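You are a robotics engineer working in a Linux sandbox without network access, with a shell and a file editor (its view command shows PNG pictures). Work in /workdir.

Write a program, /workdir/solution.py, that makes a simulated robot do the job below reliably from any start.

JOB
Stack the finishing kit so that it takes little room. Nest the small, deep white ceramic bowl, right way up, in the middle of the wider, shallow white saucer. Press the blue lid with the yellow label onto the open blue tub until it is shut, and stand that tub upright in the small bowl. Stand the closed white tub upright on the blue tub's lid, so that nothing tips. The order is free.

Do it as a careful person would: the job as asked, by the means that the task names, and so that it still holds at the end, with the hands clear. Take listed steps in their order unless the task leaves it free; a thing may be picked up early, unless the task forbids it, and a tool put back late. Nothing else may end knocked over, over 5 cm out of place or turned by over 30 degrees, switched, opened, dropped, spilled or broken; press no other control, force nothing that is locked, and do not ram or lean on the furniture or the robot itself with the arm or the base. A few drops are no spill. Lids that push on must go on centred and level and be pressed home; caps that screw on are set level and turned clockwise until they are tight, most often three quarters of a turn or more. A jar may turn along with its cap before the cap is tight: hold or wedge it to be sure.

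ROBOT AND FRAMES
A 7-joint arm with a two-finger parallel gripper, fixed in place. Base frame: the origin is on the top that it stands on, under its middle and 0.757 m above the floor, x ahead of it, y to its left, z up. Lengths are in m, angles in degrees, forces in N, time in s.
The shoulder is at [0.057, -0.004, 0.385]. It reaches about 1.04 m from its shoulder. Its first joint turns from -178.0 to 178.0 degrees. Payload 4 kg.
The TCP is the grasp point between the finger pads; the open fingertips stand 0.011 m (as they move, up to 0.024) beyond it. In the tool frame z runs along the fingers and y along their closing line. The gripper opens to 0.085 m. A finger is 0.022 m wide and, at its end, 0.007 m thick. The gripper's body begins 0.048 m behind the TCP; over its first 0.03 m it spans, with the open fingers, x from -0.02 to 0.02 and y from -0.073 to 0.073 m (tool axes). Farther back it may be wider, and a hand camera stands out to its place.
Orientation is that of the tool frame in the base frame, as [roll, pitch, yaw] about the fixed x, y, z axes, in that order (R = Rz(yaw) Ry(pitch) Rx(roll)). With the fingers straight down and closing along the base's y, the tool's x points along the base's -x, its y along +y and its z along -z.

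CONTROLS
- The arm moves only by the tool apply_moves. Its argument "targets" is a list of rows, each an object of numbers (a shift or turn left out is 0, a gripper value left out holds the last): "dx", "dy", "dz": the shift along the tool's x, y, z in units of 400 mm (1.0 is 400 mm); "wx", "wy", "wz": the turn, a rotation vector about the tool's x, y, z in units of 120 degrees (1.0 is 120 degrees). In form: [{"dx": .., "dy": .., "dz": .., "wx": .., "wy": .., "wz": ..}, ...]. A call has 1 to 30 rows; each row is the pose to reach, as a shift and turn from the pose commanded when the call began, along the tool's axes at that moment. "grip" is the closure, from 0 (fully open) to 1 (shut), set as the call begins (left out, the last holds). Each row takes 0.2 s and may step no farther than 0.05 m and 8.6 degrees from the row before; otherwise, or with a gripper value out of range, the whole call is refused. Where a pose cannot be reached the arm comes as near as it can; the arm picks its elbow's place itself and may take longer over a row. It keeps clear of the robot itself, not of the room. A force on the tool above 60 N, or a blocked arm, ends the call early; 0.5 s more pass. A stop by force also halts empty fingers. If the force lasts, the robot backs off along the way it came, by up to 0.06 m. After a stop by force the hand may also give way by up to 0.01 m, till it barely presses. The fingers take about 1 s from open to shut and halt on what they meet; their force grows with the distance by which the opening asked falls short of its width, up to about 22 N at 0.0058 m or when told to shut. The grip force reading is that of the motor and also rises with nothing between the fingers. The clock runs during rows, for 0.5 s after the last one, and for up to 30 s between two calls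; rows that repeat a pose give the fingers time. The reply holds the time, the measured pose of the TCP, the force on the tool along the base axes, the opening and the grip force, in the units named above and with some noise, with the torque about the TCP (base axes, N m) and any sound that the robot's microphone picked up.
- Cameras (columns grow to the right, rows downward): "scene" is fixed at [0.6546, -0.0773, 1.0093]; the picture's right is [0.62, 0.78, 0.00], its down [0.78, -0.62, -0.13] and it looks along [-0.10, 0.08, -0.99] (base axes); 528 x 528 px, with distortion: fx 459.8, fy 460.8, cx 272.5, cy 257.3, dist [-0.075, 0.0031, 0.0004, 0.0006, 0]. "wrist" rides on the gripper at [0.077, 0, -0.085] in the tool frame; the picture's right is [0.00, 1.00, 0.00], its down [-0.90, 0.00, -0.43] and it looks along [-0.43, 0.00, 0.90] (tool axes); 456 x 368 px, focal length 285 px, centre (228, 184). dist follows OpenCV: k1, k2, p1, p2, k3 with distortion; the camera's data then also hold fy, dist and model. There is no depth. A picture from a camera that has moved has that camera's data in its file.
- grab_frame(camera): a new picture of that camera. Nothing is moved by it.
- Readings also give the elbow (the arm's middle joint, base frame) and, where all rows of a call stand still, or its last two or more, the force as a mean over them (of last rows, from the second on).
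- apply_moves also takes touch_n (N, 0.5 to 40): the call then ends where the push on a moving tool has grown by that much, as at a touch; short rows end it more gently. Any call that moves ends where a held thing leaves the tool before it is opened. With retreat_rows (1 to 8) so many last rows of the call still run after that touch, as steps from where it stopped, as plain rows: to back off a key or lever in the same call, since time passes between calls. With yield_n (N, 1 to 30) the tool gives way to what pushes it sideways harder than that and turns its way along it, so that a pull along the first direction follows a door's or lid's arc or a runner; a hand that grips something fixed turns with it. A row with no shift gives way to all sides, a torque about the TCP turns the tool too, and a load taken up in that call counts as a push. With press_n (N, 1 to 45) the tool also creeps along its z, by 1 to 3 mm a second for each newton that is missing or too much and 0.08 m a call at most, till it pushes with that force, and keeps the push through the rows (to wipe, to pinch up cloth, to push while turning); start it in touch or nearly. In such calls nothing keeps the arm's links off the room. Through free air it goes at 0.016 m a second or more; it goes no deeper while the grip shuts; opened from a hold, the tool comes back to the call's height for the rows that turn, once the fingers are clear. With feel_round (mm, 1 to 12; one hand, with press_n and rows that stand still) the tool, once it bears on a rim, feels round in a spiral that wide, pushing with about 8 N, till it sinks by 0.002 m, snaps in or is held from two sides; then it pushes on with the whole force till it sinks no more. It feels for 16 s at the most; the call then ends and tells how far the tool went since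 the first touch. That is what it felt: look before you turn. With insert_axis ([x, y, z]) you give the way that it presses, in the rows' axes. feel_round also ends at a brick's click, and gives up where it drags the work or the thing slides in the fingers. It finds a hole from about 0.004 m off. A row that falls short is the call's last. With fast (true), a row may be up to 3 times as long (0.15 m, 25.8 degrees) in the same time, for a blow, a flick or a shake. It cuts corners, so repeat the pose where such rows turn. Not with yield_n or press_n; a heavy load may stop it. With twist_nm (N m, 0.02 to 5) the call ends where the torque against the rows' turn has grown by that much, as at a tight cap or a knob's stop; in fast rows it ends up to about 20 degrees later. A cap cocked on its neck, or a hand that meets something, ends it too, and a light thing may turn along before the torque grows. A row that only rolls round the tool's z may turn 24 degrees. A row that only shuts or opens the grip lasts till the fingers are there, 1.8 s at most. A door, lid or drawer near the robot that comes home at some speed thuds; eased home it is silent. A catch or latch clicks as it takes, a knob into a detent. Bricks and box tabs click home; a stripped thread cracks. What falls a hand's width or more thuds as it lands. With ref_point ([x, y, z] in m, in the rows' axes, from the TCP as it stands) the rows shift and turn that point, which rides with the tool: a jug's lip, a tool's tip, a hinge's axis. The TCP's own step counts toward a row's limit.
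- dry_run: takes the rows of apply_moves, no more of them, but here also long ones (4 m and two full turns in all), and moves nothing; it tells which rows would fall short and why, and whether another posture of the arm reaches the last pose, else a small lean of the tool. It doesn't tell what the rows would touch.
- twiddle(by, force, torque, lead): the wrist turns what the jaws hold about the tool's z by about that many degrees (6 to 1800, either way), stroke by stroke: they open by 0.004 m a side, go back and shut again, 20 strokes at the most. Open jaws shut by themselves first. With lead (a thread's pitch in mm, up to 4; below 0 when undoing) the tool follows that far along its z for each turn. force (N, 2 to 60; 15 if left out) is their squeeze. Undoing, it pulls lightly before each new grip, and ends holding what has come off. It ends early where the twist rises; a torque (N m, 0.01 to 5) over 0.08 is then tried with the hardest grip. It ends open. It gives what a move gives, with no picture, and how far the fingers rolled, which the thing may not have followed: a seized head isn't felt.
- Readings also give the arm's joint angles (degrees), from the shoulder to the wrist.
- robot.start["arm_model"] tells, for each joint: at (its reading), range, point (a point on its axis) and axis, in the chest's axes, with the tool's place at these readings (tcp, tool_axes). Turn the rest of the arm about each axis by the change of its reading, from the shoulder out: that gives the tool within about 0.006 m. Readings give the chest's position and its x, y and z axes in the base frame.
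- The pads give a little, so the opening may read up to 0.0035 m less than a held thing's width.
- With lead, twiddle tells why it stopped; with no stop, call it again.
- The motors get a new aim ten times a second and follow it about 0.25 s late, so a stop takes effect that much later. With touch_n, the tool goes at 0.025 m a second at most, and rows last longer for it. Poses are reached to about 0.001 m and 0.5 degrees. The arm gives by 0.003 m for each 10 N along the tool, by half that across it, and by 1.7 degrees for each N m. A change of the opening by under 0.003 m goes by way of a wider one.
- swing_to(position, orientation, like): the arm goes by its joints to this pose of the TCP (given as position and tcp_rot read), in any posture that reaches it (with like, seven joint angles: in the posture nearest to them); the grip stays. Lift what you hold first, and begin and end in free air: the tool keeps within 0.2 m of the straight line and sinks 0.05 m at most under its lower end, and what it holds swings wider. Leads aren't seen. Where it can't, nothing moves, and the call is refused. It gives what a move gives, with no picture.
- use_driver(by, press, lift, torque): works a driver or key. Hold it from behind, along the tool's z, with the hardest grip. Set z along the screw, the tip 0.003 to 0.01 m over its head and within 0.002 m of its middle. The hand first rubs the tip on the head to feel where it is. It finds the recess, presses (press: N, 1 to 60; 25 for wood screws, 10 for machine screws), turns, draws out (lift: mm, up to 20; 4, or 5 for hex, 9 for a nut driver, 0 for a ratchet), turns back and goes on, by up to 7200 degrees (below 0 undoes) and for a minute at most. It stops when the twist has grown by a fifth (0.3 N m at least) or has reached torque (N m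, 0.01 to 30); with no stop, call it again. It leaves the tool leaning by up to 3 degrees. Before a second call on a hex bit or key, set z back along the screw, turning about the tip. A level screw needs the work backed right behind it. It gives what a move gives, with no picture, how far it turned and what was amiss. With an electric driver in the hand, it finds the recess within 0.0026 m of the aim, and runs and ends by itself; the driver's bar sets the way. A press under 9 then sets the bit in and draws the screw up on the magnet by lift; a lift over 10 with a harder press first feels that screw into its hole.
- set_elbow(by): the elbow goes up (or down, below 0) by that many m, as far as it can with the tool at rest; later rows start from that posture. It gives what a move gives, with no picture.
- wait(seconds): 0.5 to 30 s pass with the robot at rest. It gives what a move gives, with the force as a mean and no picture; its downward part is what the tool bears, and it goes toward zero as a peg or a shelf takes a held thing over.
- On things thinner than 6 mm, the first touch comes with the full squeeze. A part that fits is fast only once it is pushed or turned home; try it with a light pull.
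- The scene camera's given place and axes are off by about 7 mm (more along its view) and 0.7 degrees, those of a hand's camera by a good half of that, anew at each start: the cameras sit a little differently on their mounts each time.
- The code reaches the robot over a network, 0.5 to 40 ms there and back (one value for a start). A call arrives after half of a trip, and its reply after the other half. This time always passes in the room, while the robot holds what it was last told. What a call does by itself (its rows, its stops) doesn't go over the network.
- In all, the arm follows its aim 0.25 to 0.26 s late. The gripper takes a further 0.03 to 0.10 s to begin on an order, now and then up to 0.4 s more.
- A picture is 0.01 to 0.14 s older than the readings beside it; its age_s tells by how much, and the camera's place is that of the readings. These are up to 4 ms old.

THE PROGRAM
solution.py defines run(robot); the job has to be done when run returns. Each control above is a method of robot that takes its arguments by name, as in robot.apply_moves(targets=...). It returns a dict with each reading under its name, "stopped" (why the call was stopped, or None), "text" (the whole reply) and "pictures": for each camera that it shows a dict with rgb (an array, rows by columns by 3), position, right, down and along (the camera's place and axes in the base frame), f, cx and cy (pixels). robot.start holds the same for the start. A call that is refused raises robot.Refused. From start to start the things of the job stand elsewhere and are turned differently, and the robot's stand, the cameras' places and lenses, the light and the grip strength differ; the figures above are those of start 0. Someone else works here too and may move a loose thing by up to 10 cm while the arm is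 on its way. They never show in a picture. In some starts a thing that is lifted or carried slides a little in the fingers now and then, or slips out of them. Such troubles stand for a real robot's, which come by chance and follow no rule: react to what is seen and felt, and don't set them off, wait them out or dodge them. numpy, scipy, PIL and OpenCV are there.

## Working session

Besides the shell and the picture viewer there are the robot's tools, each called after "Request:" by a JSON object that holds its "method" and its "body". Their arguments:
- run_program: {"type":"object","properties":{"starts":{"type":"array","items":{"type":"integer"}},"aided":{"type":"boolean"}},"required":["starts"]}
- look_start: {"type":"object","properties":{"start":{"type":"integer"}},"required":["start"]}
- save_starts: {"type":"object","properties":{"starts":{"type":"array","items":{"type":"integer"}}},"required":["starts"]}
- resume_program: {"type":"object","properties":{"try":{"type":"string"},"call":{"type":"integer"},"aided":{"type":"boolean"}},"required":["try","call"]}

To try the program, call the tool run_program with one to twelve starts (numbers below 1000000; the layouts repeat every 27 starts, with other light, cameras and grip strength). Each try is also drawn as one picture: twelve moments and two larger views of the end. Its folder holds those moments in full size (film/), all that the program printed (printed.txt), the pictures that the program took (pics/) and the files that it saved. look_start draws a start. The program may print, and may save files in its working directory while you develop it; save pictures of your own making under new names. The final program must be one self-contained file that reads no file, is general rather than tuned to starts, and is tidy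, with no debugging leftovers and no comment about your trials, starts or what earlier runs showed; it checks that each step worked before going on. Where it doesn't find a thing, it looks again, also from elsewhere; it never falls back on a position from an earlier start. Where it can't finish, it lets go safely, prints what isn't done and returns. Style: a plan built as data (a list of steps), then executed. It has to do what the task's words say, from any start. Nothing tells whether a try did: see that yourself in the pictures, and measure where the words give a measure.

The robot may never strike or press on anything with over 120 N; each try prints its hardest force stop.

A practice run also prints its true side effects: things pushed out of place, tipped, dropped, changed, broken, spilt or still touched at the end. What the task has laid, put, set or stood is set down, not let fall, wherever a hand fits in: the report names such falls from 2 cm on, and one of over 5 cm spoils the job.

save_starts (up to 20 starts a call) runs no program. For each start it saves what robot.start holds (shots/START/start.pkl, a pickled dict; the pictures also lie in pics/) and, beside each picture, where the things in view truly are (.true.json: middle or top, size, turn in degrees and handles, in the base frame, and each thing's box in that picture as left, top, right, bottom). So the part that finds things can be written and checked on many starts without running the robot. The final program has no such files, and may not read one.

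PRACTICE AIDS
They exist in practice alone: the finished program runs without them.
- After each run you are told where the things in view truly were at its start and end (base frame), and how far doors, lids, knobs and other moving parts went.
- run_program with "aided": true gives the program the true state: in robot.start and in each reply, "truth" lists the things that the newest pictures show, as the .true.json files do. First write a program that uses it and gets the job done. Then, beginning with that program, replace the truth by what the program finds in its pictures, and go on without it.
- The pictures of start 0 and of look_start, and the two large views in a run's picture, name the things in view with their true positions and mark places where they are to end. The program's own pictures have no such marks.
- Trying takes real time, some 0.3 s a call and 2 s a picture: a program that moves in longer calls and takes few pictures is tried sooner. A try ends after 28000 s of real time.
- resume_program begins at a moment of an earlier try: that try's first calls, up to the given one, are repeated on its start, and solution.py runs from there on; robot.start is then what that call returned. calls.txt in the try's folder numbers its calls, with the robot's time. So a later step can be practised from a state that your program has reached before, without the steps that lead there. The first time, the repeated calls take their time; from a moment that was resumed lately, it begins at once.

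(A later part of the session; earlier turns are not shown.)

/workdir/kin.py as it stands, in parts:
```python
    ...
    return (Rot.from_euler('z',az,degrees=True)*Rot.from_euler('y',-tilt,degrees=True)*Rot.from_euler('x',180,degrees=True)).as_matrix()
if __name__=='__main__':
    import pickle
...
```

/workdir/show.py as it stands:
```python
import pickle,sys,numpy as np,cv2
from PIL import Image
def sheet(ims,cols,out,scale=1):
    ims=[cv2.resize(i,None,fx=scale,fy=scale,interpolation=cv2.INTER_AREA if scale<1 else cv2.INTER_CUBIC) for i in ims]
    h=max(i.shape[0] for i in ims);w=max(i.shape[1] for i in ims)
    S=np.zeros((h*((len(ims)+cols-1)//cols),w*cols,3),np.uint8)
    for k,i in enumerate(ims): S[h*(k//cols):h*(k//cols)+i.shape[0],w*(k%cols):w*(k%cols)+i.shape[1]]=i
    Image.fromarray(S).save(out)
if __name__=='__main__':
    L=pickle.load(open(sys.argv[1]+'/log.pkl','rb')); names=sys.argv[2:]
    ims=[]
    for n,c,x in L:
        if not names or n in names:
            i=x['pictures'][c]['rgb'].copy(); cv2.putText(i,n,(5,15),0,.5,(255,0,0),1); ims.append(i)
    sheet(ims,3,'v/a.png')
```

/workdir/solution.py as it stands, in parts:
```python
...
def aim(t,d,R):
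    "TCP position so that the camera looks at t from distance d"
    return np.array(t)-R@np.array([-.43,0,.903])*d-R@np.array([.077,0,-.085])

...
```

Request:
{"method": "run_program", "body": {"starts": [0], "aided": true}}

```text
start 0: the program ran to its end; ended at 116 s after 92 calls; force stops 0; side effects: none; picture: runs/005_start0/film.png
truly, at the start (base frame, m): dip dish middle [0.84, -0.078, 0.015], turned -100.0 degrees; trinket dish middle [0.636, -0.077, 0.012], turned -90.0 degrees; flux tub middle [0.761, 0.231, 0.011], turned 107.0 degrees; wax tub middle [0.48, 0.0, 0.014], turned 0.0 degrees; flux tub lid middle [0.77, 0.17, 0.005], turned 0.0 degrees; wax tub lid middle [0.48, 0.0, 0.026], turned 0.0 degrees
truly, at the end (base frame, m): dip dish middle [0.844, -0.107, 0.015], turned -94.0 degrees; trinket dish middle [0.636, -0.077, 0.012], turned -90.0 degrees; flux tub middle [0.761, 0.231, 0.011], turned 107.0 degrees; flux tub lid middle [0.77, 0.17, 0.005], turned 0.0 degrees; brown flux dauber middle [0.935, 0.165, 0.035], turned 0.0 degrees; wiring jig middle [0.94, 0.25, 0.018], turned 8.0 degrees; guitar pick middle [0.621, 0.188, 0.004], turned 40.0 degrees; wax tub lid middle [0.48, 0.0, 0.026], turned 0.0 degrees; rosewood offcut middle [0.79, 0.32, 0.004], turned -4.0 degrees
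0.2] F [-0.3, -0.2, -0.6] w 0.0051 19.1  ['mean force: [0.13, -0.09, -0.75]']
    lift20_52 dip dish [0.844, -0.097, 0.048] tilt 7 [0.028, 0.068]
go t96.3 z37.8 err [0.8 0.1 8.9] [-0.1 -0.1 -0.1] F [0.2, 0.5, 0.3] w 0.0051 19.1 stopped in row 10: the force on the tool changed by as much as was asked; the commanded pose now lies on the row's line, as far along as the tool got ["stopped in row 10: the force on the tool changed by as much as was asked; the commanded pose now lies on the row's line, as far along as the tool got"]
    down dip dish [0.844, -0.096, 0.018] tilt 7 [-0.003, 0.039]
grip t98.7 z37.8 err [-0.1 -0.2  0. ] [-0.  -0.  -0.1] F [1.0, -0.2, -0.6] w 0.0197 0.1  ['mean force: [-0.1, -0.03, -0.01]']
go t100.2 z110.1 err [0.1 0.5 1.2] [0.  0.1 0.3] F [0.5, 1.3, 0.6] w 0.0197 0.0  ['mean force: [0.06, 0.26, -0.05]']
    end dip dish [0.844, -0.098, 0.015] tilt 0 [0.0, 0.03]
===== 28 52 0.016 [ 0.844 -0.098  0.015]
go t101.7 z107.1 err [ 0.3 -0.7  0.5] [0.1 0.  0.4] F [-0.3, -0.3, -0.2] w 0.0219 0.2  ['mean force: [-0.03, 0.13, -0.21]']
    hover dip dish [0.844, -0.098, 0.015] tilt 0 [0.0, 0.03]
go t103.1 z61.8 err [-1.7 -1.3  0.2] [0.1 0.  0.4] F [0.4, -0.4, -0.1] w 0.0219 0.1  ['mean force: [-0.24, -0.14, 0.0]']
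go t105.2 z37.2 err [-0.3 -0.6  0.6] [0.1 0.  0.4] F [0.5, 0.1, -0.1] w 0.0219 0.1  ['mean force: [0.22, -0.22, 0.14]']
grip t107.5 z37.0 err [-0.2 -0.6  0.4] [0.1 0.1 0.3] F [0.1, -0.5, 0.0] w 0.0049 19.2  ['mean force: [-0.04, 0.07, -0.04]']
    shut dip dish [0.844, -0.102, 0.022] tilt 15 [-0.004, 0.049]
go t109.1 z67.1 err [-0.4 -0.9  0.5] [0.1 0.1 0.3] F [-0.3, -0.2, -0.9] w 0.0049 19.5  ['mean force: [0.0, 0.09, -0.8]']
    lift28_52 dip dish [0.844, -0.103, 0.053] tilt 15 [0.026, 0.079]
go t111.9 z34.6 err [ 0.2 -1.3  8. ] [0.1 0.  0.4] F [-0.6, -0.5, -0.6] w 0.0049 20.0 stopped in row 11: the force on the tool changed by as much as was asked; the commanded pose now lies on the row's line, as far along as the tool got ["stopped in row 11: the force on the tool changed by as much as was asked; the commanded pose now lies on the row's line, as far along as the tool got"]
    down dip dish [0.844, -0.103, 0.021] tilt 16 [-0.006, 0.048]
grip t114.1 z34.7 err [ 0.  -0.1  0.1] [0. 0. 0.] F [-0.7, -0.9, 0.9] w 0.0199 0.2  ['mean force: [-0.14, -0.51, 0.26]']
go t115.7 z106.9 err [-0.4  0.1  0.3] [ 0.1  0.  -0.2] F [0.0, 0.2, 0.1] w 0.0199 0.0  ['mean force: [0.06, 0.2, 0.08]']
    end dip dish [0.844, -0.107, 0.015] tilt 0 [0.0, 0.03]
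```

```bash
cd /workdir; grep -E "=====|dip dish|^grip.*w 0.00" runs/005_start0/printed.txt | cut -c1-110; python3 show.py runs/005_start0 lift10_25 lift20_52 lift28_52
```

```text
===== 10 25 0.012 [ 0.84  -0.078  0.015]
    hover dip dish [0.84, -0.078, 0.015] tilt 0 [0.0, 0.03]
grip t15.8 z44.3 err [ 0.1 -0.4  0.1] [-0.1 -0.   0. ] F [-0.5, -1.0, 1.5] w 0.0052 19.7  ['mean force: [-0.09
    shut dip dish [0.842, -0.077, 0.015] tilt 0 [0.0, 0.03]
    lift10_25 dip dish [0.842, -0.076, 0.043] tilt 3 [0.025, 0.061]
    down dip dish [0.842, -0.076, 0.016] tilt 3 [-0.001, 0.034]
    end dip dish [0.842, -0.075, 0.015] tilt 0 [0.0, 0.03]
===== 20 25 0.012 [ 0.842 -0.075  0.015]
    hover dip dish [0.842, -0.075, 0.015] tilt 0 [0.0, 0.03]
grip t30.4 z43.2 err [ 0.5  0.6 -0.3] [-0.1 -0.1  0.2] F [-0.6, 0.1, 0.1] w 0.0051 19.4  ['mean force: [0.11, 
    shut dip dish [0.843, -0.075, 0.017] tilt 5 [-0.002, 0.036]
    lift20_25 dip dish [0.843, -0.076, 0.047] tilt 5 [0.028, 0.066]
    down dip dish [0.842, -0.075, 0.018] tilt 6 [-0.003, 0.038]
    end dip dish [0.841, -0.076, 0.015] tilt 0 [0.0, 0.03]
===== 30 25 0.012 [ 0.841 -0.076  0.015]
    hover dip dish [0.841, -0.076, 0.015] tilt 0 [0.0, 0.03]
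grip t45.6 z42.2 err [ 0.9 -0.2 -0.3] [-0.   0.1 -0.2] F [-0.2, 1.1, -0.6] w 0.0046 19.8  ['mean force: [0.05,
    shut dip dish [0.842, -0.079, 0.024] tilt 15 [-0.001, 0.05]
    lift30_25 dip dish [0.842, -0.08, 0.054] tilt 15 [0.029, 0.079]
    down dip dish [0.842, -0.079, 0.021] tilt 16 [-0.006, 0.048]
    end dip dish [0.842, -0.084, 0.015] tilt 0 [0.0, 0.03]
===== 20 25 0.016 [ 0.842 -0.084  0.015]
    hover dip dish [0.842, -0.084, 0.015] tilt 0 [0.0, 0.03]
grip t60.7 z38.9 err [-0.6 -0.7 -0.9] [ 0.1 -0.1 -0.2] F [0.0, 0.8, -0.3] w 0.0063 21.2  ['mean force: [0.01, 
    shut dip dish [0.844, -0.086, 0.019] tilt 8 [-0.002, 0.04]
    lift20_25 dip dish [0.843, -0.086, 0.051] tilt 8 [0.03, 0.072]
    down dip dish [0.844, -0.085, 0.018] tilt 9 [-0.004, 0.04]
    end dip dish [0.844, -0.088, 0.015] tilt 0 [0.0, 0.03]
===== 30 25 0.016 [ 0.844 -0.088  0.015]
    hover dip dish [0.844, -0.088, 0.015] tilt 0 [0.0, 0.03]
grip t75.9 z38.9 err [ 0.  -0.4 -0.1] [-0.1  0.   0.1] F [0.0, -0.2, -0.4] w 0.005 20.0  ['mean force: [-0.14,
    shut dip dish [0.846, -0.092, 0.023] tilt 16 [-0.004, 0.05]
    lift30_25 dip dish [0.847, -0.092, 0.054] tilt 16 [0.027, 0.081]
    down dip dish [0.846, -0.091, 0.021] tilt 17 [-0.006, 0.049]
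    end dip dish [0.845, -0.095, 0.015] tilt 0 [0.0, 0.03]
===== 20 52 0.014 [ 0.845 -0.095  0.015]
    hover dip dish [0.845, -0.095, 0.015] tilt 0 [0.0, 0.03]
grip t92.2 z38.9 err [ 0.7 -0.8  0. ] [-0.1 -0.1 -0.2] F [0.7, 0.7, -0.1] w 0.0051 19.9  ['mean force: [-0.08,
    shut dip dish [0.844, -0.097, 0.018] tilt 7 [-0.002, 0.039]
    lift20_52 dip dish [0.844, -0.097, 0.048] tilt 7 [0.028, 0.068]
    down dip dish [0.844, -0.096, 0.018] tilt 7 [-0.003, 0.039]
    end dip dish [0.844, -0.098, 0.015] tilt 0 [0.0, 0.03]
===== 28 52 0.016 [ 0.844 -0.098  0.015]
    hover dip dish [0.844, -0.098, 0.015] tilt 0 [0.0, 0.03]
grip t107.5 z37.0 err [-0.2 -0.6  0.4] [0.1 0.1 0.3] F [0.1, -0.5, 0.0] w 0.0049 19.2  ['mean force: [-0.04, 0
    shut dip dish [0.844, -0.102, 0.022] tilt 15 [-0.004, 0.049]
    lift28_52 dip dish [0.844, -0.103, 0.053] tilt 15 [0.026, 0.079]
    down dip dish [0.844, -0.103, 0.021] tilt 16 [-0.006, 0.048]
    end dip dish [0.844, -0.107, 0.015] tilt 0 [0.0, 0.03]
```

View /workdir/v/a.png

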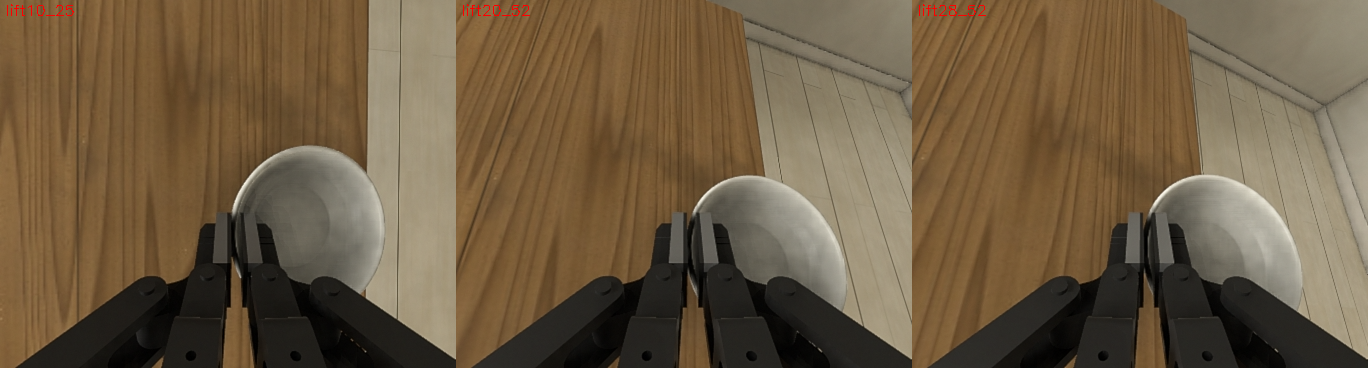

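```bash
cd /workdir; mkdir -p src; cat > src/a_head.py <<'E'
"""Stacks the finishing kit: bowl in saucer, lid on blue tub, blue tub in bowl, white tub on top.

Lengths are in m, angles in degrees and forces in N, in the robot's base frame unless said otherwise.
"""
import itertools
from dataclasses import dataclass

import cv2
import numpy as np
from scipy import ndimage
from scipy.optimize import least_squares
from scipy.spatial.transform import Rotation

UP = np.array([0.0, 0.0, 1.0])


class Setback(Exception):
    """A step went wrong in a way that a fresh attempt may put right."""


# ---------------------------------------------------------------- geometry

def turn(axis, degrees):
    return Rotation.from_euler(axis, degrees, degrees=True).as_matrix()


def unit(vector):
    return vector / np.linalg.norm(vector)


def apart(a, b):
    """Level distance between two points."""
    return float(np.hypot(a[0] - b[0], a[1] - b[1]))


class Pose:
    """A frame: its origin p and its axes as the columns of R."""

    def __init__(self, p, R=np.eye(3)):
        self.p, self.R = np.array(p, float), np.array(R, float)

    def __matmul__(self, other):
        return Pose(self.carry(other.p), self.R @ other.R)

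    def carry(self, points):
        return points @ self.R.T + self.p

    def inverse(self):
        return Pose(-self.R.T @ self.p, self.R.T)

    def shifted(self, shift):
        return Pose(self.p + shift, self.R)

    def nudged(self, change):
        """This frame shifted by change[:3] and turned by the rotation vector change[3:], in its own axes."""
        return self @ Pose(change[:3], Rotation.from_rotvec(change[3:]).as_matrix())

    def twist_to(self, other):
        return Rotation.from_matrix(self.R.T @ other.R).as_rotvec(degrees=True)

    def toward(self, other, share):
        twist = Rotation.from_rotvec(share * self.twist_to(other), degrees=True)
        return Pose(self.p + share * (other.p - self.p), self.R @ twist.as_matrix())

    @property
    def tilt(self):
        return float(np.degrees(np.arccos(np.clip(self.R[2, 2], -1, 1))))

E
cat > src/c_arm.py <<'E'

# ---------------------------------------------------------------- the arm

FULL_OPENING = 0.0852
CAMERA_AT = np.array([0.077, 0.0, -0.085])
UPPER_ARM, FOREARM, WRIST_TO_TCP = 0.4208, 0.3144, 0.3095


def hand_axes(heading, lean):
    """Fingers down, leaning toward the heading, with the camera on the upper side."""
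    return turn("z", heading) @ turn("y", -lean) @ turn("x", 180)


def fingertip(opening):
    """How far the fingertips stand beyond the TCP; they swing on links as they close."""
    return np.sqrt(0.05715 ** 2 - (opening / 2 - 0.006) ** 2) - 0.0328


def hand_boxes(opening):
    """The hand as boxes in the tool frame, each as its x, y and z range; the fingers come first."""
    tip, pad = fingertip(opening), opening / 2
    finger = [((-0.011, 0.011), (pad, pad + 0.007), (tip - 0.038, tip)),
              ((-0.011, 0.011), (pad, pad + 0.014), (tip - 0.040, tip - 0.007)),
              ((-0.019, 0.019), (pad, pad + 0.020), (tip - 0.056, tip - 0.038)),
              ((-0.016, 0.016), (pad, pad + 0.034), (tip - 0.075, tip - 0.046))]
    mirrored = [(x, (-y[1], -y[0]), z) for x, y, z in finger]
    body = [((-0.020, 0.020), (-0.072, 0.072), (-0.095, -0.055)),
            ((-0.056, -0.030), (-0.024, 0.024), (-0.122, -0.084)),
            ((0.060, 0.099), (-0.016, 0.016), (-0.120, -0.084)),
            ((-0.038, 0.038), (-0.038, 0.038), (-0.150, -0.104)),
            ((-0.046, 0.080), (-0.050, 0.050), (-0.175, -0.137)),
            ((-0.046, 0.046), (-0.046, 0.046), (-0.330, -0.175))]
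    return finger + mirrored + body


def hand_points(opening):
    """Points along the edges of the hand's boxes."""
    points = []
    for box in hand_boxes(opening):
        for axis in range(3):
            spans = list(box)
            spans[axis] = np.linspace(*box[axis], 2 + int(np.ptp(box[axis]) / 0.012))
            points += itertools.product(*spans)
    return np.array(points)


class Arm:
    """Moves the tool and keeps track of the pose last commanded, from which all rows count."""

    def __init__(self, robot):
        self.robot, self.state = robot, robot.start
        self.aim = self.pose
        points = np.array(robot.start["arm_model"]["point"])
        chest = Pose(robot.start["chest position"], np.transpose(robot.start["chest axes"]))
        self.shoulder = chest.carry(np.array([points[0, 0], points[0, 1], points[1, 2]]))

    @property
    def pose(self):
        return Pose(self.state["position"], turn("xyz", self.state["tcp_rot"]))

    @property
    def opening(self):
        return max(self.state["grip_width"], 0.0)

    def bearing(self, point):
        return float(np.degrees(np.arctan2(point[1] - self.shoulder[1], point[0] - self.shoulder[0])))

    def reaches(self, pose):
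        """Whether the arm gets there with its elbow up and some room to spare in the elbow and the wrist."""
        wrist = pose.p - WRIST_TO_TCP * pose.R[:, 2] - self.shoulder
        span = np.linalg.norm(wrist)
        if not 0.28 < span < 0.726:
            return False
        along = (UPPER_ARM ** 2 - FOREARM ** 2 + span ** 2) / (2 * span)
        outward = wrist / span
        elbow = along * outward + np.sqrt(UPPER_ARM ** 2 - along ** 2) * unit(UP - outward[2] * outward)
        return unit(wrist - elbow) @ pose.R[:, 2] > np.cos(np.radians(105))

    def _send(self, poses, **options):
        rows = []
        for pose in poses:
            row = np.r_[self.aim.R.T @ (pose.p - self.aim.p) / 0.4, self.aim.twist_to(pose) / 120]
            rows.append(dict(zip(("dx", "dy", "dz", "wx", "wy", "wz"), row.tolist())))
        self.state = self.robot.apply_moves(targets=rows, **options)
        self.aim = poses[-1]

    def _glide(self, goal, pace, **options):
        """One straight move that starts and ends softly; pace is its greatest step per row."""
        start = self.aim
        length = max(np.linalg.norm(goal.p - start.p) / pace, np.linalg.norm(start.twist_to(goal)) / 8)
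        count = int(np.ceil(length * np.pi / 2)) + 1
        shares = (1 - np.cos(np.pi * np.arange(1, count + 1) / count)) / 2
        poses = [start.toward(goal, share) for share in shares] + [goal] * 2
        for first in range(0, len(poses), 30):
            self._send(poses[first:first + 30], **options)
            if self.state["stopped"] or np.linalg.norm(self.pose.p - self.aim.p) > 0.015:
                self.aim = self.pose
                raise Setback(f"a move ended early ({self.state['stopped'] or 'out of reach'})")

    def move(self, goal, pace=0.04, within=0.002, **options):
        """Goes straight to a pose through free air and takes out what error is left."""
        self._glide(goal, pace, **options)
        for _ in range(3):
            if np.linalg.norm(self.pose.p - goal.p) < within:
                return
            self._send([self.aim] * 3)
            if np.linalg.norm(self.pose.p - goal.p) >= within:
                self.aim = self.pose
                self._glide(goal, pace)

    def rise(self, height, pace=0.02):
        """Goes straight up by that height, or by as much of it as is within reach."""
        while height > 0.01 and not self.reaches(self.aim.shifted(height * UP)):
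            height -= 0.01
        self.move(self.aim.shifted(height * UP), pace)

    def swing(self, goal):
        """Goes to a pose by the joints, into the posture with the elbow up and the wrist in mid-range."""
        angles = Rotation.from_matrix(goal.R).as_euler("xyz", degrees=True)
        self.state = self.robot.swing_to(position=goal.p.tolist(), orientation=angles.tolist(),
                                         like=[self.bearing(goal.p), 30, 0, 90, 0, 50, 0])
        self.aim = self.pose

    def lower(self, depth, force, pace=0.002):
        """Goes straight down by at most that depth and tells whether it met that force on the way."""
        start = self.aim
        count = min(int(np.ceil(depth / pace)), 28)
        poses = [start.shifted(-UP * depth * (row + 1) / count) for row in range(count)]
        self._send(poses + poses[-1:] * 2, touch_n=force)
        if self.state["stopped"]:
            self.aim = start.shifted(UP * min(self.pose.p[2] - start.p[2], 0))
        return bool(self.state["stopped"])

    def press(self, force):
        """Pushes straight down with that force for a moment and tells what was heard."""
        self._send([self.aim] * 12, press_n=force, insert_axis=(self.aim.R.T @ -UP).tolist())
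        self.aim = self.pose
        return " ".join(line for line in self.state["text"].splitlines() if line.startswith("heard"))

    def grip(self, opening):
        self._send([self.aim] * 6, grip=float(np.clip(1 - opening / FULL_OPENING, 0, 1)))

E
cat > src/dev.py <<'E'

import pickle as _pk
class Spy:
    """development wrapper: logs calls and keeps pictures with the truth"""
    def __init__(s, robot):
        s._r=robot; s.start=robot.start; s.Refused=robot.Refused; s.last=robot.start; s.log=[]; s.tag=''; s.n=0
        s.f=open('log.pkl','wb'); _pk.dump(('start',robot.start,robot.start),s.f); s.calls=open('trace.txt','w')
    def __getattr__(s, name):
        fn=getattr(s._r,name)
        def call(**k):
            x=fn(**k); s.n+=1
            if name=='grab_frame':
                _pk.dump((f'{s.n} {s.tag}',x,s.last),s.f); s.f.flush(); s.seen=x
                print(s.n,'pic',k['camera'],s.tag,file=s.calls)
            elif 'position' in x:
                s.last=x
                extra=[l[:150] for l in x['text'].split('\n') if l.split(':')[0] not in ('clock','position','tcp_rot','wrist_force','ft_torque','grip_width','finger_force','joint angles','elbow','chest position','chest axes','mean force') and 'joints allow' not in l]
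                print(s.n,name[:5],'t%.1f'%x['clock'],x['position'],'F',x['wrist_force'],'w',x['grip_width'],x['finger_force'],{a:b for a,b in k.items() if a in('grip','touch_n','press_n')} or '','q',[int(q) for q in x['joint angles']],extra or '',file=s.calls)
            s.calls.flush()
            return x
        return call
E
cat > e4.py <<'E'
NAMES={'bowl':'dip dish','saucer':'trinket dish','tub':'flux tub','lid':'flux tub lid','wax':'wax tub lid'}
HALF={'bowl':.015,'saucer':.012,'tub':.0105,'lid':.005,'wax':.026}
def pad_grip(lean, depth, band, opening):
    R=hand_axes(0,lean); tip=fingertip(opening)
    x,z=np.meshgrid(np.linspace(-.011,.011,45),np.linspace(tip-.0375,tip,76))
    pad=np.outer(x,R[:,0])+np.outer(z,R[:,2]); top=pad[:,2].min()+depth
    bearing=pad[(pad[:,2]<top)&(pad[:,2]>top-band)]
    return Pose([-bearing[:,0].mean(),0,-top],R)
def grips(part,lean):
    if part=='bowl':
        return [Pose([0,side*.0405,.030],turn('x',-side*13.5))@pad_grip(lean,.013,.013,.005) for side in (1,-1)]
    top,depth={'lid':(.010,.0085),'shut':(.025,.0075),'wax':(.031,.018)}[part]
    return [Pose([0,0,top])@pad_grip(lean,depth,.010,.048)]
def view(arm,pt,d,roll=0):
    for lean in sorted(range(0,70,5),key=lambda a:abs(a-21)):
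        R=hand_axes(arm.bearing(pt),lean)@turn('z',roll)
        P=Pose(pt-R@(CAMERA_AT+d*np.array([-.375,0,.927])),R)
        if all(arm.reaches(P.shifted(s*R[:,1])) for s in (0,.04)): return P
def run(robot):
    robot=Spy(robot); arm=Arm(robot); W={}; tilt={}
    def note(x):
        for t in x['truth']:
            for k,v in NAMES.items():
                if t['name']==v: W[k]=np.array(t['centre'])-UP*HALF[k]; tilt[k]=t['tilt']
    def pic(tag,cam='wrist'):
        robot.tag=tag; note(robot.grab_frame(camera=cam))
    def show(tag,*ks): print(tag,*[f'{k} {(W[k]*1000).round(1)} tilt {tilt[k]}' for k in ks],'w',arm.opening)
    note(robot.start)
    arm.rise(.38-arm.aim.p[2],.04)
    b=arm.bearing(np.mean(list(W.values()),0))
    arm.swing(Pose(arm.shoulder*[1,1,0]+turn('z',b)@[.5,0,.38],hand_axes(b,35)))
    pic('park','scene'); pic('park')
    for k in ('lid','tub','bowl','saucer','wax'):
        if k not in W: pic('again','scene')
        if k not in W: print('not seen',k); return
        P=view(arm,W[k],.29); arm.move(P); pic('view '+k); arm.move(P.shifted(.04*P.R[:,1])); pic('pair '+k)
        if k=='lid':
            for roll in (-90,90,0):
                arm.move(view(arm,W[k],.22,roll)); pic('cal %d'%roll)
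    for part,onto,seat in (('bowl','saucer',.004),('lid','tub',.0165),('shut','bowl',.004),('wax','lid',.010)):
      for attempt in range(3):
        k='tub' if part=='shut' else part
        try:
            def best(g,foot):
                for dh in sorted(range(-60,61,10),key=abs):
                    P=Pose(foot,turn('z',arm.bearing(foot)+dh))@g
                    if part=='lid' and foot is W['lid']:
                        v=W['tub']-foot
                        if np.linalg.norm(v)<.085 and abs(unit(v)@P.R[:,1])>.7: continue
                    if arm.reaches(P) and arm.reaches(P.shifted(UP*.06)): return arm.bearing(foot)+dh
            for lean,g in ((l,g) for l in range(0,64,4) for g in grips(part,l)):
                h0,h1=best(g,W[k]),best(g,W[onto])
                if h0 is not None and h1 is not None: break
            print('==',part,'lean',lean,h0,h1)
            wide=.022 if part=='bowl' else .057
            at=lambda:Pose(W[k],turn('z',h0))@g
            arm.move(at().shifted(UP*.11)); arm.grip(wide)
            for i in range(4):
                was=W[k]; arm.move(at().shifted(UP*.055)); pic('hover '+part)
                if i and apart(was,W[k])<.002: break
            show('hover',k)
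            arm.move(at().shifted(UP*.02),.015); arm.move(at(),.005,.001); pic('open '+part); arm.grip(0); pic('closed '+part); show('closed',k)
            base=Pose(W[k],turn('z',h0)); 
            z=max(W[onto][2]+.045,.045)
            arm.move(at().shifted(UP*(z-W[k][2])),.012); pic('lift '+part); show('lift',k)
            held=arm.pose.inverse()@Pose(W[k],turn('z',h0))
            def over(dz,back=0): return Pose(W[onto]+UP*dz-turn('z',h1)@[back,0,0],turn('z',h1))@held.inverse()
            for i in range(4):
                was=W[onto]; arm.move(over(.045,.052),.03); pic('peek '+part); show('peek',k,onto)
                if i and apart(was,W[onto])<.002: break
            if arm.opening<.002: raise Setback('lost')
            held=arm.pose.inverse()@Pose(W[k],turn('z',h1))
            arm.move(over(.04),.015,.001); pic('above '+part); show('above',k,onto)
            held=arm.pose.inverse()@Pose(W[k],turn('z',h1))
            arm.move(over(seat+.012),.008,.0007)
            t=arm.lower(.018,2.0); pic('down '+part); show('down %s'%t,k,onto)
            if part=='lid':
                z0=arm.pose.p[2]; print('press',arm.press(20),arm.pose.p[2]-z0,arm.state['wrist_force']); pic('pressed'); show('pressed',k,onto)
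            arm.grip(.016 if part=='bowl' else .054); pic('free '+part); show('free',k,onto)
            arm.rise(.07,.012); pic('left '+part); show('left',k,onto)
            arm.grip(.085); arm.move(view(arm,W[onto],.24)); pic('check '+part); show('check',k,onto)
            break
        except Setback as e:
            print('SETBACK',e); pic('lost '+part); show('lost',k); arm.rise(.06); arm.grip(.085); arm.move(view(arm,W[k],.24)); pic('lost2 '+part); show('lost2',k)
            if tilt[k]>20: return
E
cat src/a_head.py src/c_arm.py src/dev.py e4.py > solution.py; python3 -c "import solution"
```

```text
(no output)
```

Request:
{"method": "run_program", "body": {"starts": [4], "aided": true}}

```text
start 4: the program ran to its end; ended at 337 s after 254 calls; force stops 0; side effects: none; picture: runs/006_start4/film.png
truly, at the start (base frame, m): dip dish middle [1.029, -0.002, 0.015], turned 118.0 degrees; trinket dish middle [0.687, -0.095, 0.012], turned -13.0 degrees; flux tub middle [0.702, 0.233, 0.011], turned -5.0 degrees; wax tub middle [0.48, 0.0, 0.014], turned 0.0 degrees; flux tub lid middle [0.77, 0.17, 0.005], turned 0.0 degrees; wax tub lid middle [0.48, 0.0, 0.026], turned 0.0 degrees; guitar pick middle [0.621, 0.188, 0.004], turned 40.0 degrees; bass tailpiece stud middle [0.348, 0.398, 0.079], turned to -0.0 degrees (shut -720.0, open 720.0)
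truly, at the end (base frame, m): dip dish middle [0.688, -0.096, 0.023], turned 98.0 degrees; trinket dish middle [0.687, -0.095, 0.012], turned -13.0 degrees; flux tub lid middle [0.687, -0.095, 0.036], turned -18.0 degrees; wax tub lid middle [0.688, -0.095, 0.067], turned -9.0 degrees; guitar pick middle [0.621, 0.188, 0.004], turned 40.0 degrees; brown flux dauber middle [0.935, 0.165, 0.035], turned 0.0 degrees
truly, parts that move: bass tailpiece stud turns from -720 (shut) to 720 (open) degrees: -0 at the start, -0 to -0 on the way, -0 at the end; tailpiece slides from -3 (shut) to 3 (open) mm: 0 at the start, 0 to 0 on the way, 0 at the end; guitar volume knob turns from 0 (shut) to 300 (open) degrees: 300 at the start, 300 to 300 on the way, 300 at the end; guitar bass-cut knob turns from 0 (shut) to 300 (open) degrees: 0 at the start, 0 to 0 on the way, 0 at the end
.36e+02 5.00e-01] tilt 0 w 0.0538
SETBACK a move ended early (out of reach)
lost lid [706. 236.  15.] tilt 0 w 0.0538
lost2 lid [706. 236.  15.] tilt 0 w 0.085
== lid lean 0 20.062800557904154 20.062800557904154
hover lid [706. 236.  15.] tilt 0 w 0.057
closed lid [706. 236.  15.] tilt 0 w 0.0474
lift lid [706. 235.  45.] tilt 0 w 0.0474
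peek lid [658. 216.  75.] tilt 0 tub [658.  216.   59.5] tilt 0 w 0.0474
peek lid [611. 198. 105.] tilt 0 tub [611.  198.   90.5] tilt 0 w 0.0474
peek lid [563. 180. 136.] tilt 0 tub [563.  180.  120.5] tilt 0 w 0.0474
peek lid [515. 163. 164.] tilt 0 tub [515.  163.  149.5] tilt 0 w 0.0474
above lid [514. 163. 190.] tilt 0 tub [514.  163.  174.5] tilt 0 w 0.0474
down False lid [513. 164. 185.] tilt 0 tub [513.  164.  169.5] tilt 0 w 0.0474
press  -0.07239999999999999 [-0.4, 1.1, -0.6]
pressed lid [513. 163. 113.] tilt 0 tub [513.  163.   97.5] tilt 0 w 0.0474
free lid [513. 163.  18.] tilt 0 tub [513.  163.    3.5] tilt 0 w 0.0539
left lid [513. 163.  18.] tilt 0 tub [513.  163.    3.5] tilt 0 w 0.0539
check lid [513. 163.  18.] tilt 0 tub [513.  163.    3.5] tilt 0 w 0.0848
== shut lean 0 19.781862682902645 -8.68858271742939
hover tub [513.  163.    3.5] tilt 0 w 0.057
closed tub [513.  163.    3.5] tilt 0 w 0.0476
lift tub [512.  164.   52.5] tilt 0 w 0.0476
peek tub [637.  -88.   51.5] tilt 0 bowl [688. -96.   8.] tilt 0 w 0.0476
peek tub [637.  -88.   51.5] tilt 0 bowl [688. -96.   8.] tilt 0 w 0.0476
above tub [689.  -96.   47.5] tilt 0 bowl [688. -96.   8.] tilt 0 w 0.0476
down True tub [687.  -95.   16.5] tilt 0 bowl [688. -96.   8.] tilt 0 w 0.0476
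free tub [687.  -95.   16.5] tilt 0 bowl [688. -96.   8.] tilt 0 w 0.0542
left tub [687.  -95.   16.5] tilt 0 bowl [688. -96.   8.] tilt 0 w 0.0542
check tub [687.  -95.   16.5] tilt 0 bowl [688. -96.   8.] tilt 0 w 0.0849
== wax lean 0 0.0 -8.612942055513379
hover wax [480.   0.   0.] tilt 0 w 0.057
closed wax [480.   1.   0.] tilt 0 w 0.0479
lift wax [480.   1.  76.] tilt 0 w 0.0479
peek wax [635. -88.  76.] tilt 0 lid [687. -95.  31.] tilt 0 w 0.0479
peek wax [635. -88.  76.] tilt 0 lid [687. -95.  31.] tilt 0 w 0.0479
above wax [687. -95.  71.] tilt 0 lid [687. -95.  31.] tilt 0 w 0.0479
down True wax [688. -95.  41.] tilt 0 lid [687. -95.  31.] tilt 0 w 0.0479
free wax [688. -95.  41.] tilt 0 lid [687. -95.  31.] tilt 0 w 0.054
left wax [688. -95.  41.] tilt 0 lid [687. -95.  31.] tilt 0 w 0.054
check wax [688. -95.  41.] tilt 0 lid [687. -95.  31.] tilt 0 w 0.085
```

```bash
cd /workdir; head -32 runs/006_start4/printed.txt | cut -c1-130; grep -n -B1 -A9 "pic wrist down lid" runs/006_start4/trace.txt | head -14 | cut -c1-330; python3 show.py runs/006_start4 >/dev/null 2>&1; cat > show.py <<'E'
import pickle,sys,numpy as np,cv2
from PIL import Image
def sheet(ims,cols,out,scale=1):
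    ims=[cv2.resize(i,None,fx=scale,fy=scale,interpolation=cv2.INTER_AREA if scale<1 else cv2.INTER_CUBIC) for i in ims]
    h=max(i.shape[0] for i in ims);w=max(i.shape[1] for i in ims)
    S=np.zeros((h*((len(ims)+cols-1)//cols),w*cols,3),np.uint8)
    for k,i in enumerate(ims): S[h*(k//cols):h*(k//cols)+i.shape[0],w*(k%cols):w*(k%cols)+i.shape[1]]=i
    Image.fromarray(S).save(out)
def load(run):
    L=[]
    with open(run+'/log.pkl','rb') as f:
        while True:
            try: L.append(pickle.load(f))
            except EOFError: return L
if __name__=='__main__':
    L=load(sys.argv[1]); names=sys.argv[2:]; ims=[]; seen=set()
    for n,x,last in L[1:]:
        tag=n.split(' ',1)[1]
        if (tag in names and tag not in seen) or n.split(' ')[0] in names:
            seen.add(tag)
            i=list(x['pictures'].values())[0]['rgb'].copy(); cv2.putText(i,n,(5,15),0,.5,(255,0,0),1); ims.append(i)
    sheet(ims,min(3,len(ims)),'v/a.png')
E
python3 show.py runs/006_start4 "hover bowl" "lift bowl" "peek bowl" "above bowl" "check bowl" "peek lid" "peek shut" "free shut" "check shut" "peek wax" "above wax" "check wax"
```

```text
== bowl lean 52 9.881767028092598 -8.612942055513379
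hover bowl [1029.   -2.    0.] tilt 0 w 0.0217
closed bowl [ 1.028e+03 -2.000e+00  1.000e+00] tilt 1 w 0.004
lift bowl [1025.   -2.   44.] tilt 1 w 0.004
peek bowl [636. -87.  47.] tilt 1 saucer [687. -95.   0.] tilt 0 w 0.004
peek bowl [636. -87.  47.] tilt 1 saucer [687. -95.   0.] tilt 0 w 0.004
above bowl [687. -95.  41.] tilt 1 saucer [687. -95.   0.] tilt 0 w 0.004
down True bowl [688. -96.   8.] tilt 1 saucer [687. -95.   0.] tilt 0 w 0.004
free bowl [688. -96.   8.] tilt 0 saucer [687. -95.   0.] tilt 0 w 0.0158
left bowl [688. -96.   8.] tilt 0 saucer [687. -95.   0.] tilt 0 w 0.0161
check bowl [688. -96.   8.] tilt 0 saucer [687. -95.   0.] tilt 0 w 0.0852
== lid lean 4 13.461554178030054 19.94154734843057
hover lid [770. 170.   0.] tilt 0 w 0.0572
closed lid [770. 169.   0.] tilt 0 w 0.0476
lift lid [769. 168.  46.] tilt 0 w 0.0476
peek lid [652. 214.  46.] tilt 0 tub [7.02e+02 2.33e+02 5.00e-01] tilt 0 w 0.0476
peek lid [652. 214.  46.] tilt 0 tub [7.02e+02 2.33e+02 5.00e-01] tilt 0 w 0.0476
above lid [701. 231.  41.] tilt 0 tub [7.02e+02 2.33e+02 5.00e-01] tilt 0 w 0.0476
down True lid [702. 234.  16.] tilt 0 tub [7.02e+02 2.35e+02 5.00e-01] tilt 0 w 0.0476
press heard: snap -0.0011000000000000038 [-4.7, -1.4, 19.2]
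pressed lid [706. 236.  15.] tilt 0 tub [ 7.06e+02  2.36e+02 -5.00e-01] tilt 0 w 0.0476
free lid [706. 236.  15.] tilt 0 tub [7.06e+02 2.36e+02 5.00e-01] tilt 0 w 0.0538
SETBACK a move ended early (out of reach)
lost lid [706. 236.  15.] tilt 0 w 0.0538
lost2 lid [706. 236.  15.] tilt 0 w 0.085
== lid lean 0 20.062800557904154 20.062800557904154
hover lid [706. 236.  15.] tilt 0 w 0.057
closed lid [706. 236.  15.] tilt 0 w 0.0474
lift lid [706. 235.  45.] tilt 0 w 0.0474
peek lid [658. 216.  75.] tilt 0 tub [658.  216.   59.5] tilt 0 w 0.0474
peek lid [611. 198. 105.] tilt 0 tub [611.  198.   90.5] tilt 0 w 0.0474
peek lid [563. 180. 136.] tilt 0 tub [563.  180.  120.5] tilt 0 w 0.0474
120-120 apply t169.7 [0.7017, 0.2343, 0.0395] F [0.2, 0.2, 0.3] w 0.0476 27.8 {'touch_n': 2.0} q [12, 73, -19, 51, 23, 55, -10] ["stopped in row 8: the force on the tool changed by as much as was asked; the commanded pose now lies on the row's line, as far along as the tool got"]
121:121 pic wrist down lid
122-122 apply t172.6 [0.7053, 0.2355, 0.0384] F [-4.7, -1.4, 19.2] w 0.0476 27.4 {'press_n': 20} q [12, 73, -19, 50, 23, 54, -10] ['heard: snap']
123-123 pic wrist pressed
124-124 apply t174.9 [0.7052, 0.2355, 0.0382] F [0.6, 0.2, -0.7] w 0.0538 0.0 {'grip': 0.3661971830985915} q [12, 73, -19, 50, 22, 54, -10] 
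125-125 pic wrist free lid
126-126 apply t178.1 [0.7018, 0.2343, 0.0925] F [0.5, -0.6, 0.6] w 0.0538 0.1  q [12, 68, -19, 51, 21, 58, -10] 
127-127 pic wrist lost lid
128-128 apply t180.2 [0.7019, 0.2349, 0.1527] F [0.3, -0.1, 0.1] w 0.0538 0.1  q [12, 63, -20, 50, 20, 64, -9] 
129-129 apply t182.4 [0.7019, 0.2349, 0.1527] F [0.7, 0.8, -0.2] w 0.085 0.1 {'grip': 0.0023474178403755097} q [12, 63, -20, 50, 20, 64, -9] 
130-130 apply t184.3 [0.6732, 0.2248, 0.1496] F [0.2, 0.9, -0.3] w 0.085 0.0  q [10, 51, -16, 83, 25, 28, -19] 
--
160-160 apply t218.7 [0.5131, 0.1638, 0.2085] F [1.4, 0.2, -0.9] w 0.0474 27.5 {'touch_n': 2.0} q [9, 37, -15, 95, 12, 49, -10] 
161:161 pic wrist down lid
```

View /workdir/v/a.png

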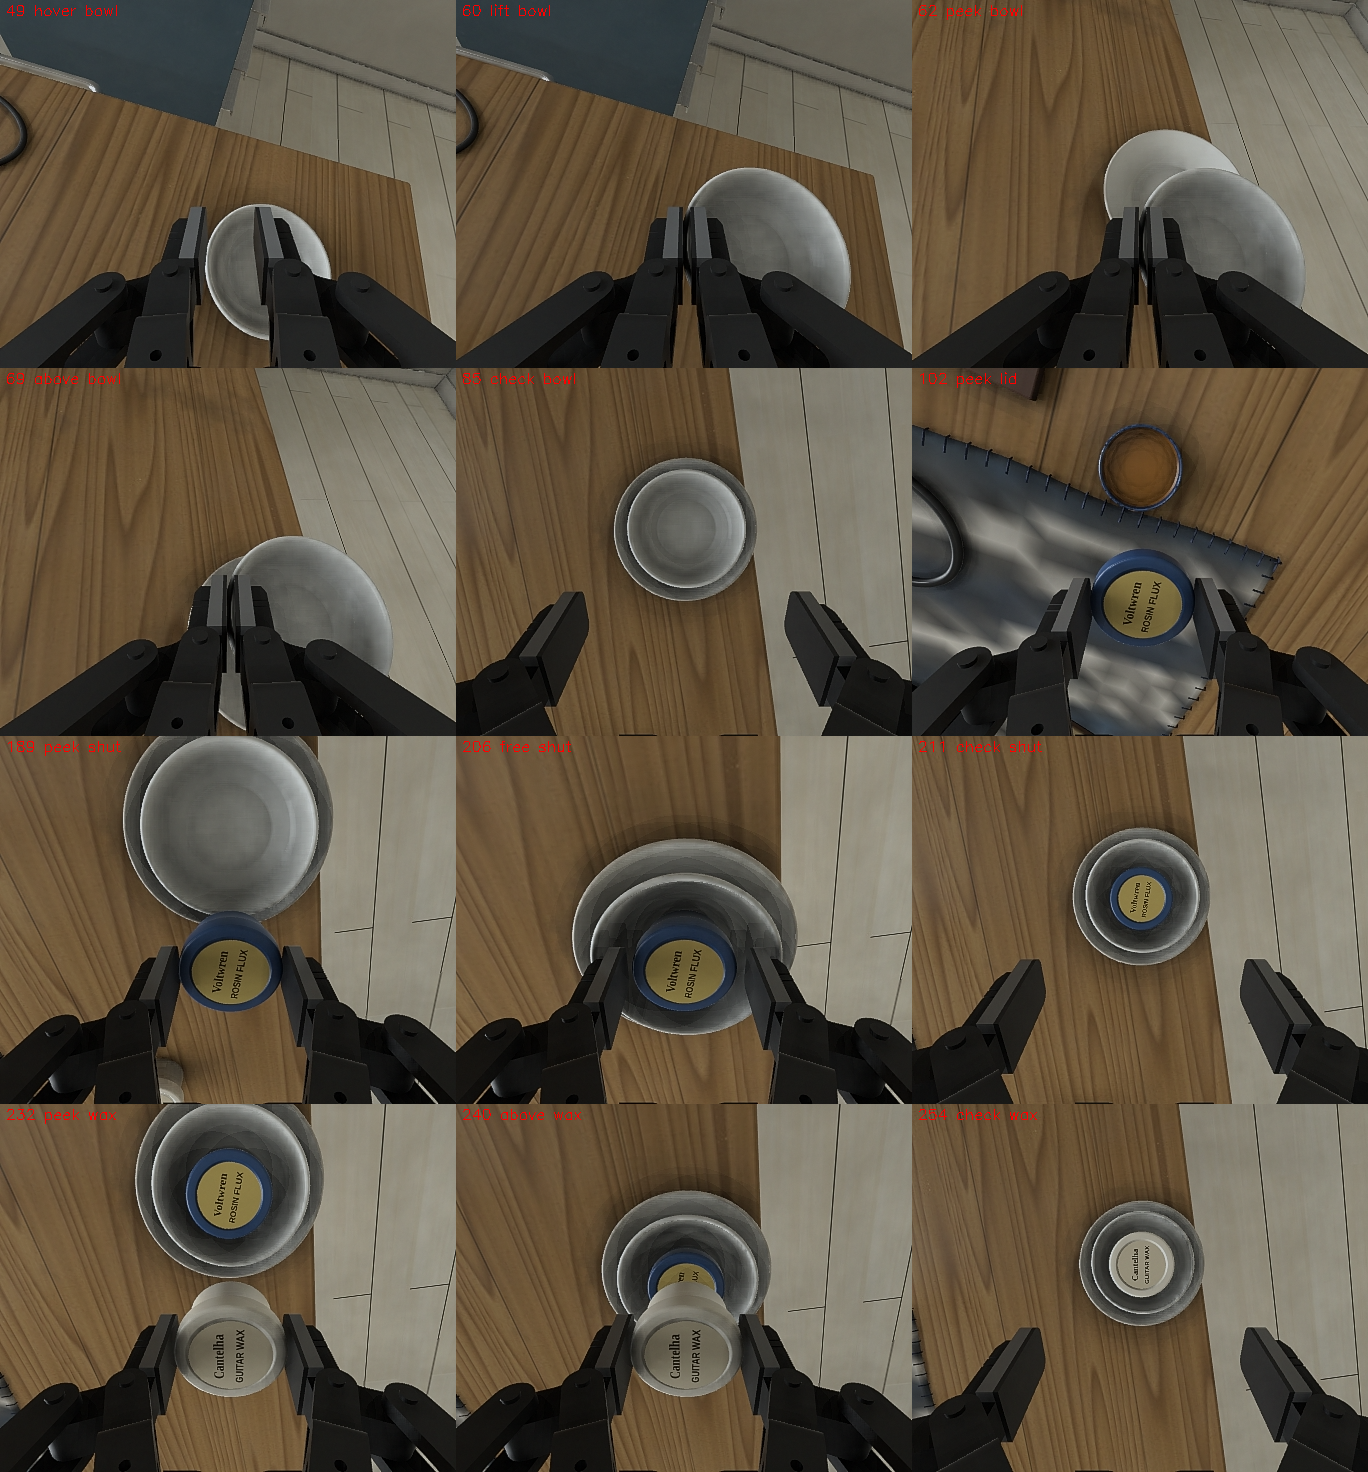

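```bash
cd /workdir; python3 - <<'E'
s=open('src/c_arm.py').read()
a=s.index('    def press(self'); b=s.index('    def grip(self')
s=s[:a]+'''    def heard(self, sound):
        return any(line.startswith("heard") and sound in line for line in self.state["text"].splitlines())

'''+s[b:]
open('src/c_arm.py','w').write(s)
s=open('e4.py').read()
s=s.replace("print('press',arm.press(20),","print('press',arm.lower(.028,18,.001),arm.heard('snap'),")
s=s.replace("('bowl','saucer',.004)","('bowl','saucer',.008)").replace("('shut','bowl',.004)","('shut','bowl',.008)").replace("(.025,.0075)","(.025,.009)")
s=s.replace("(W[k]*1000).round(1)","np.round(W[k]*1000).astype(int)")
s=s.replace("def run(robot):\n","def run(robot):\n    import builtins; out=open('out.txt','w')\n    def print(*a): builtins.print(*a,file=out,flush=True)\n")
s=s.replace("pic('lift '+part); show('lift',k)","pic('lift '+part); show('lift',k)\n            if arm.opening<.002: raise Setback('lost')")
s=s.replace("arm.move(over(.04),.015,.001); pic('above '+part); show('above',k,onto)","arm.move(over(.04),.015,.001); pic('above '+part); show('above',k,onto)\n            if arm.opening<.002: raise Setback('lost')")
s=s.replace("print('SETBACK',e); pic","print('SETBACK',e)\n            if arm.opening>.002 and 'left' not in str(e) and 'lost' not in str(e): return\n            pic")
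open('e4.py','w').write(s)
E
cat src/a_head.py src/c_arm.py src/dev.py e4.py > solution.py; python3 -c "import solution"
```

```text
(no output)
```

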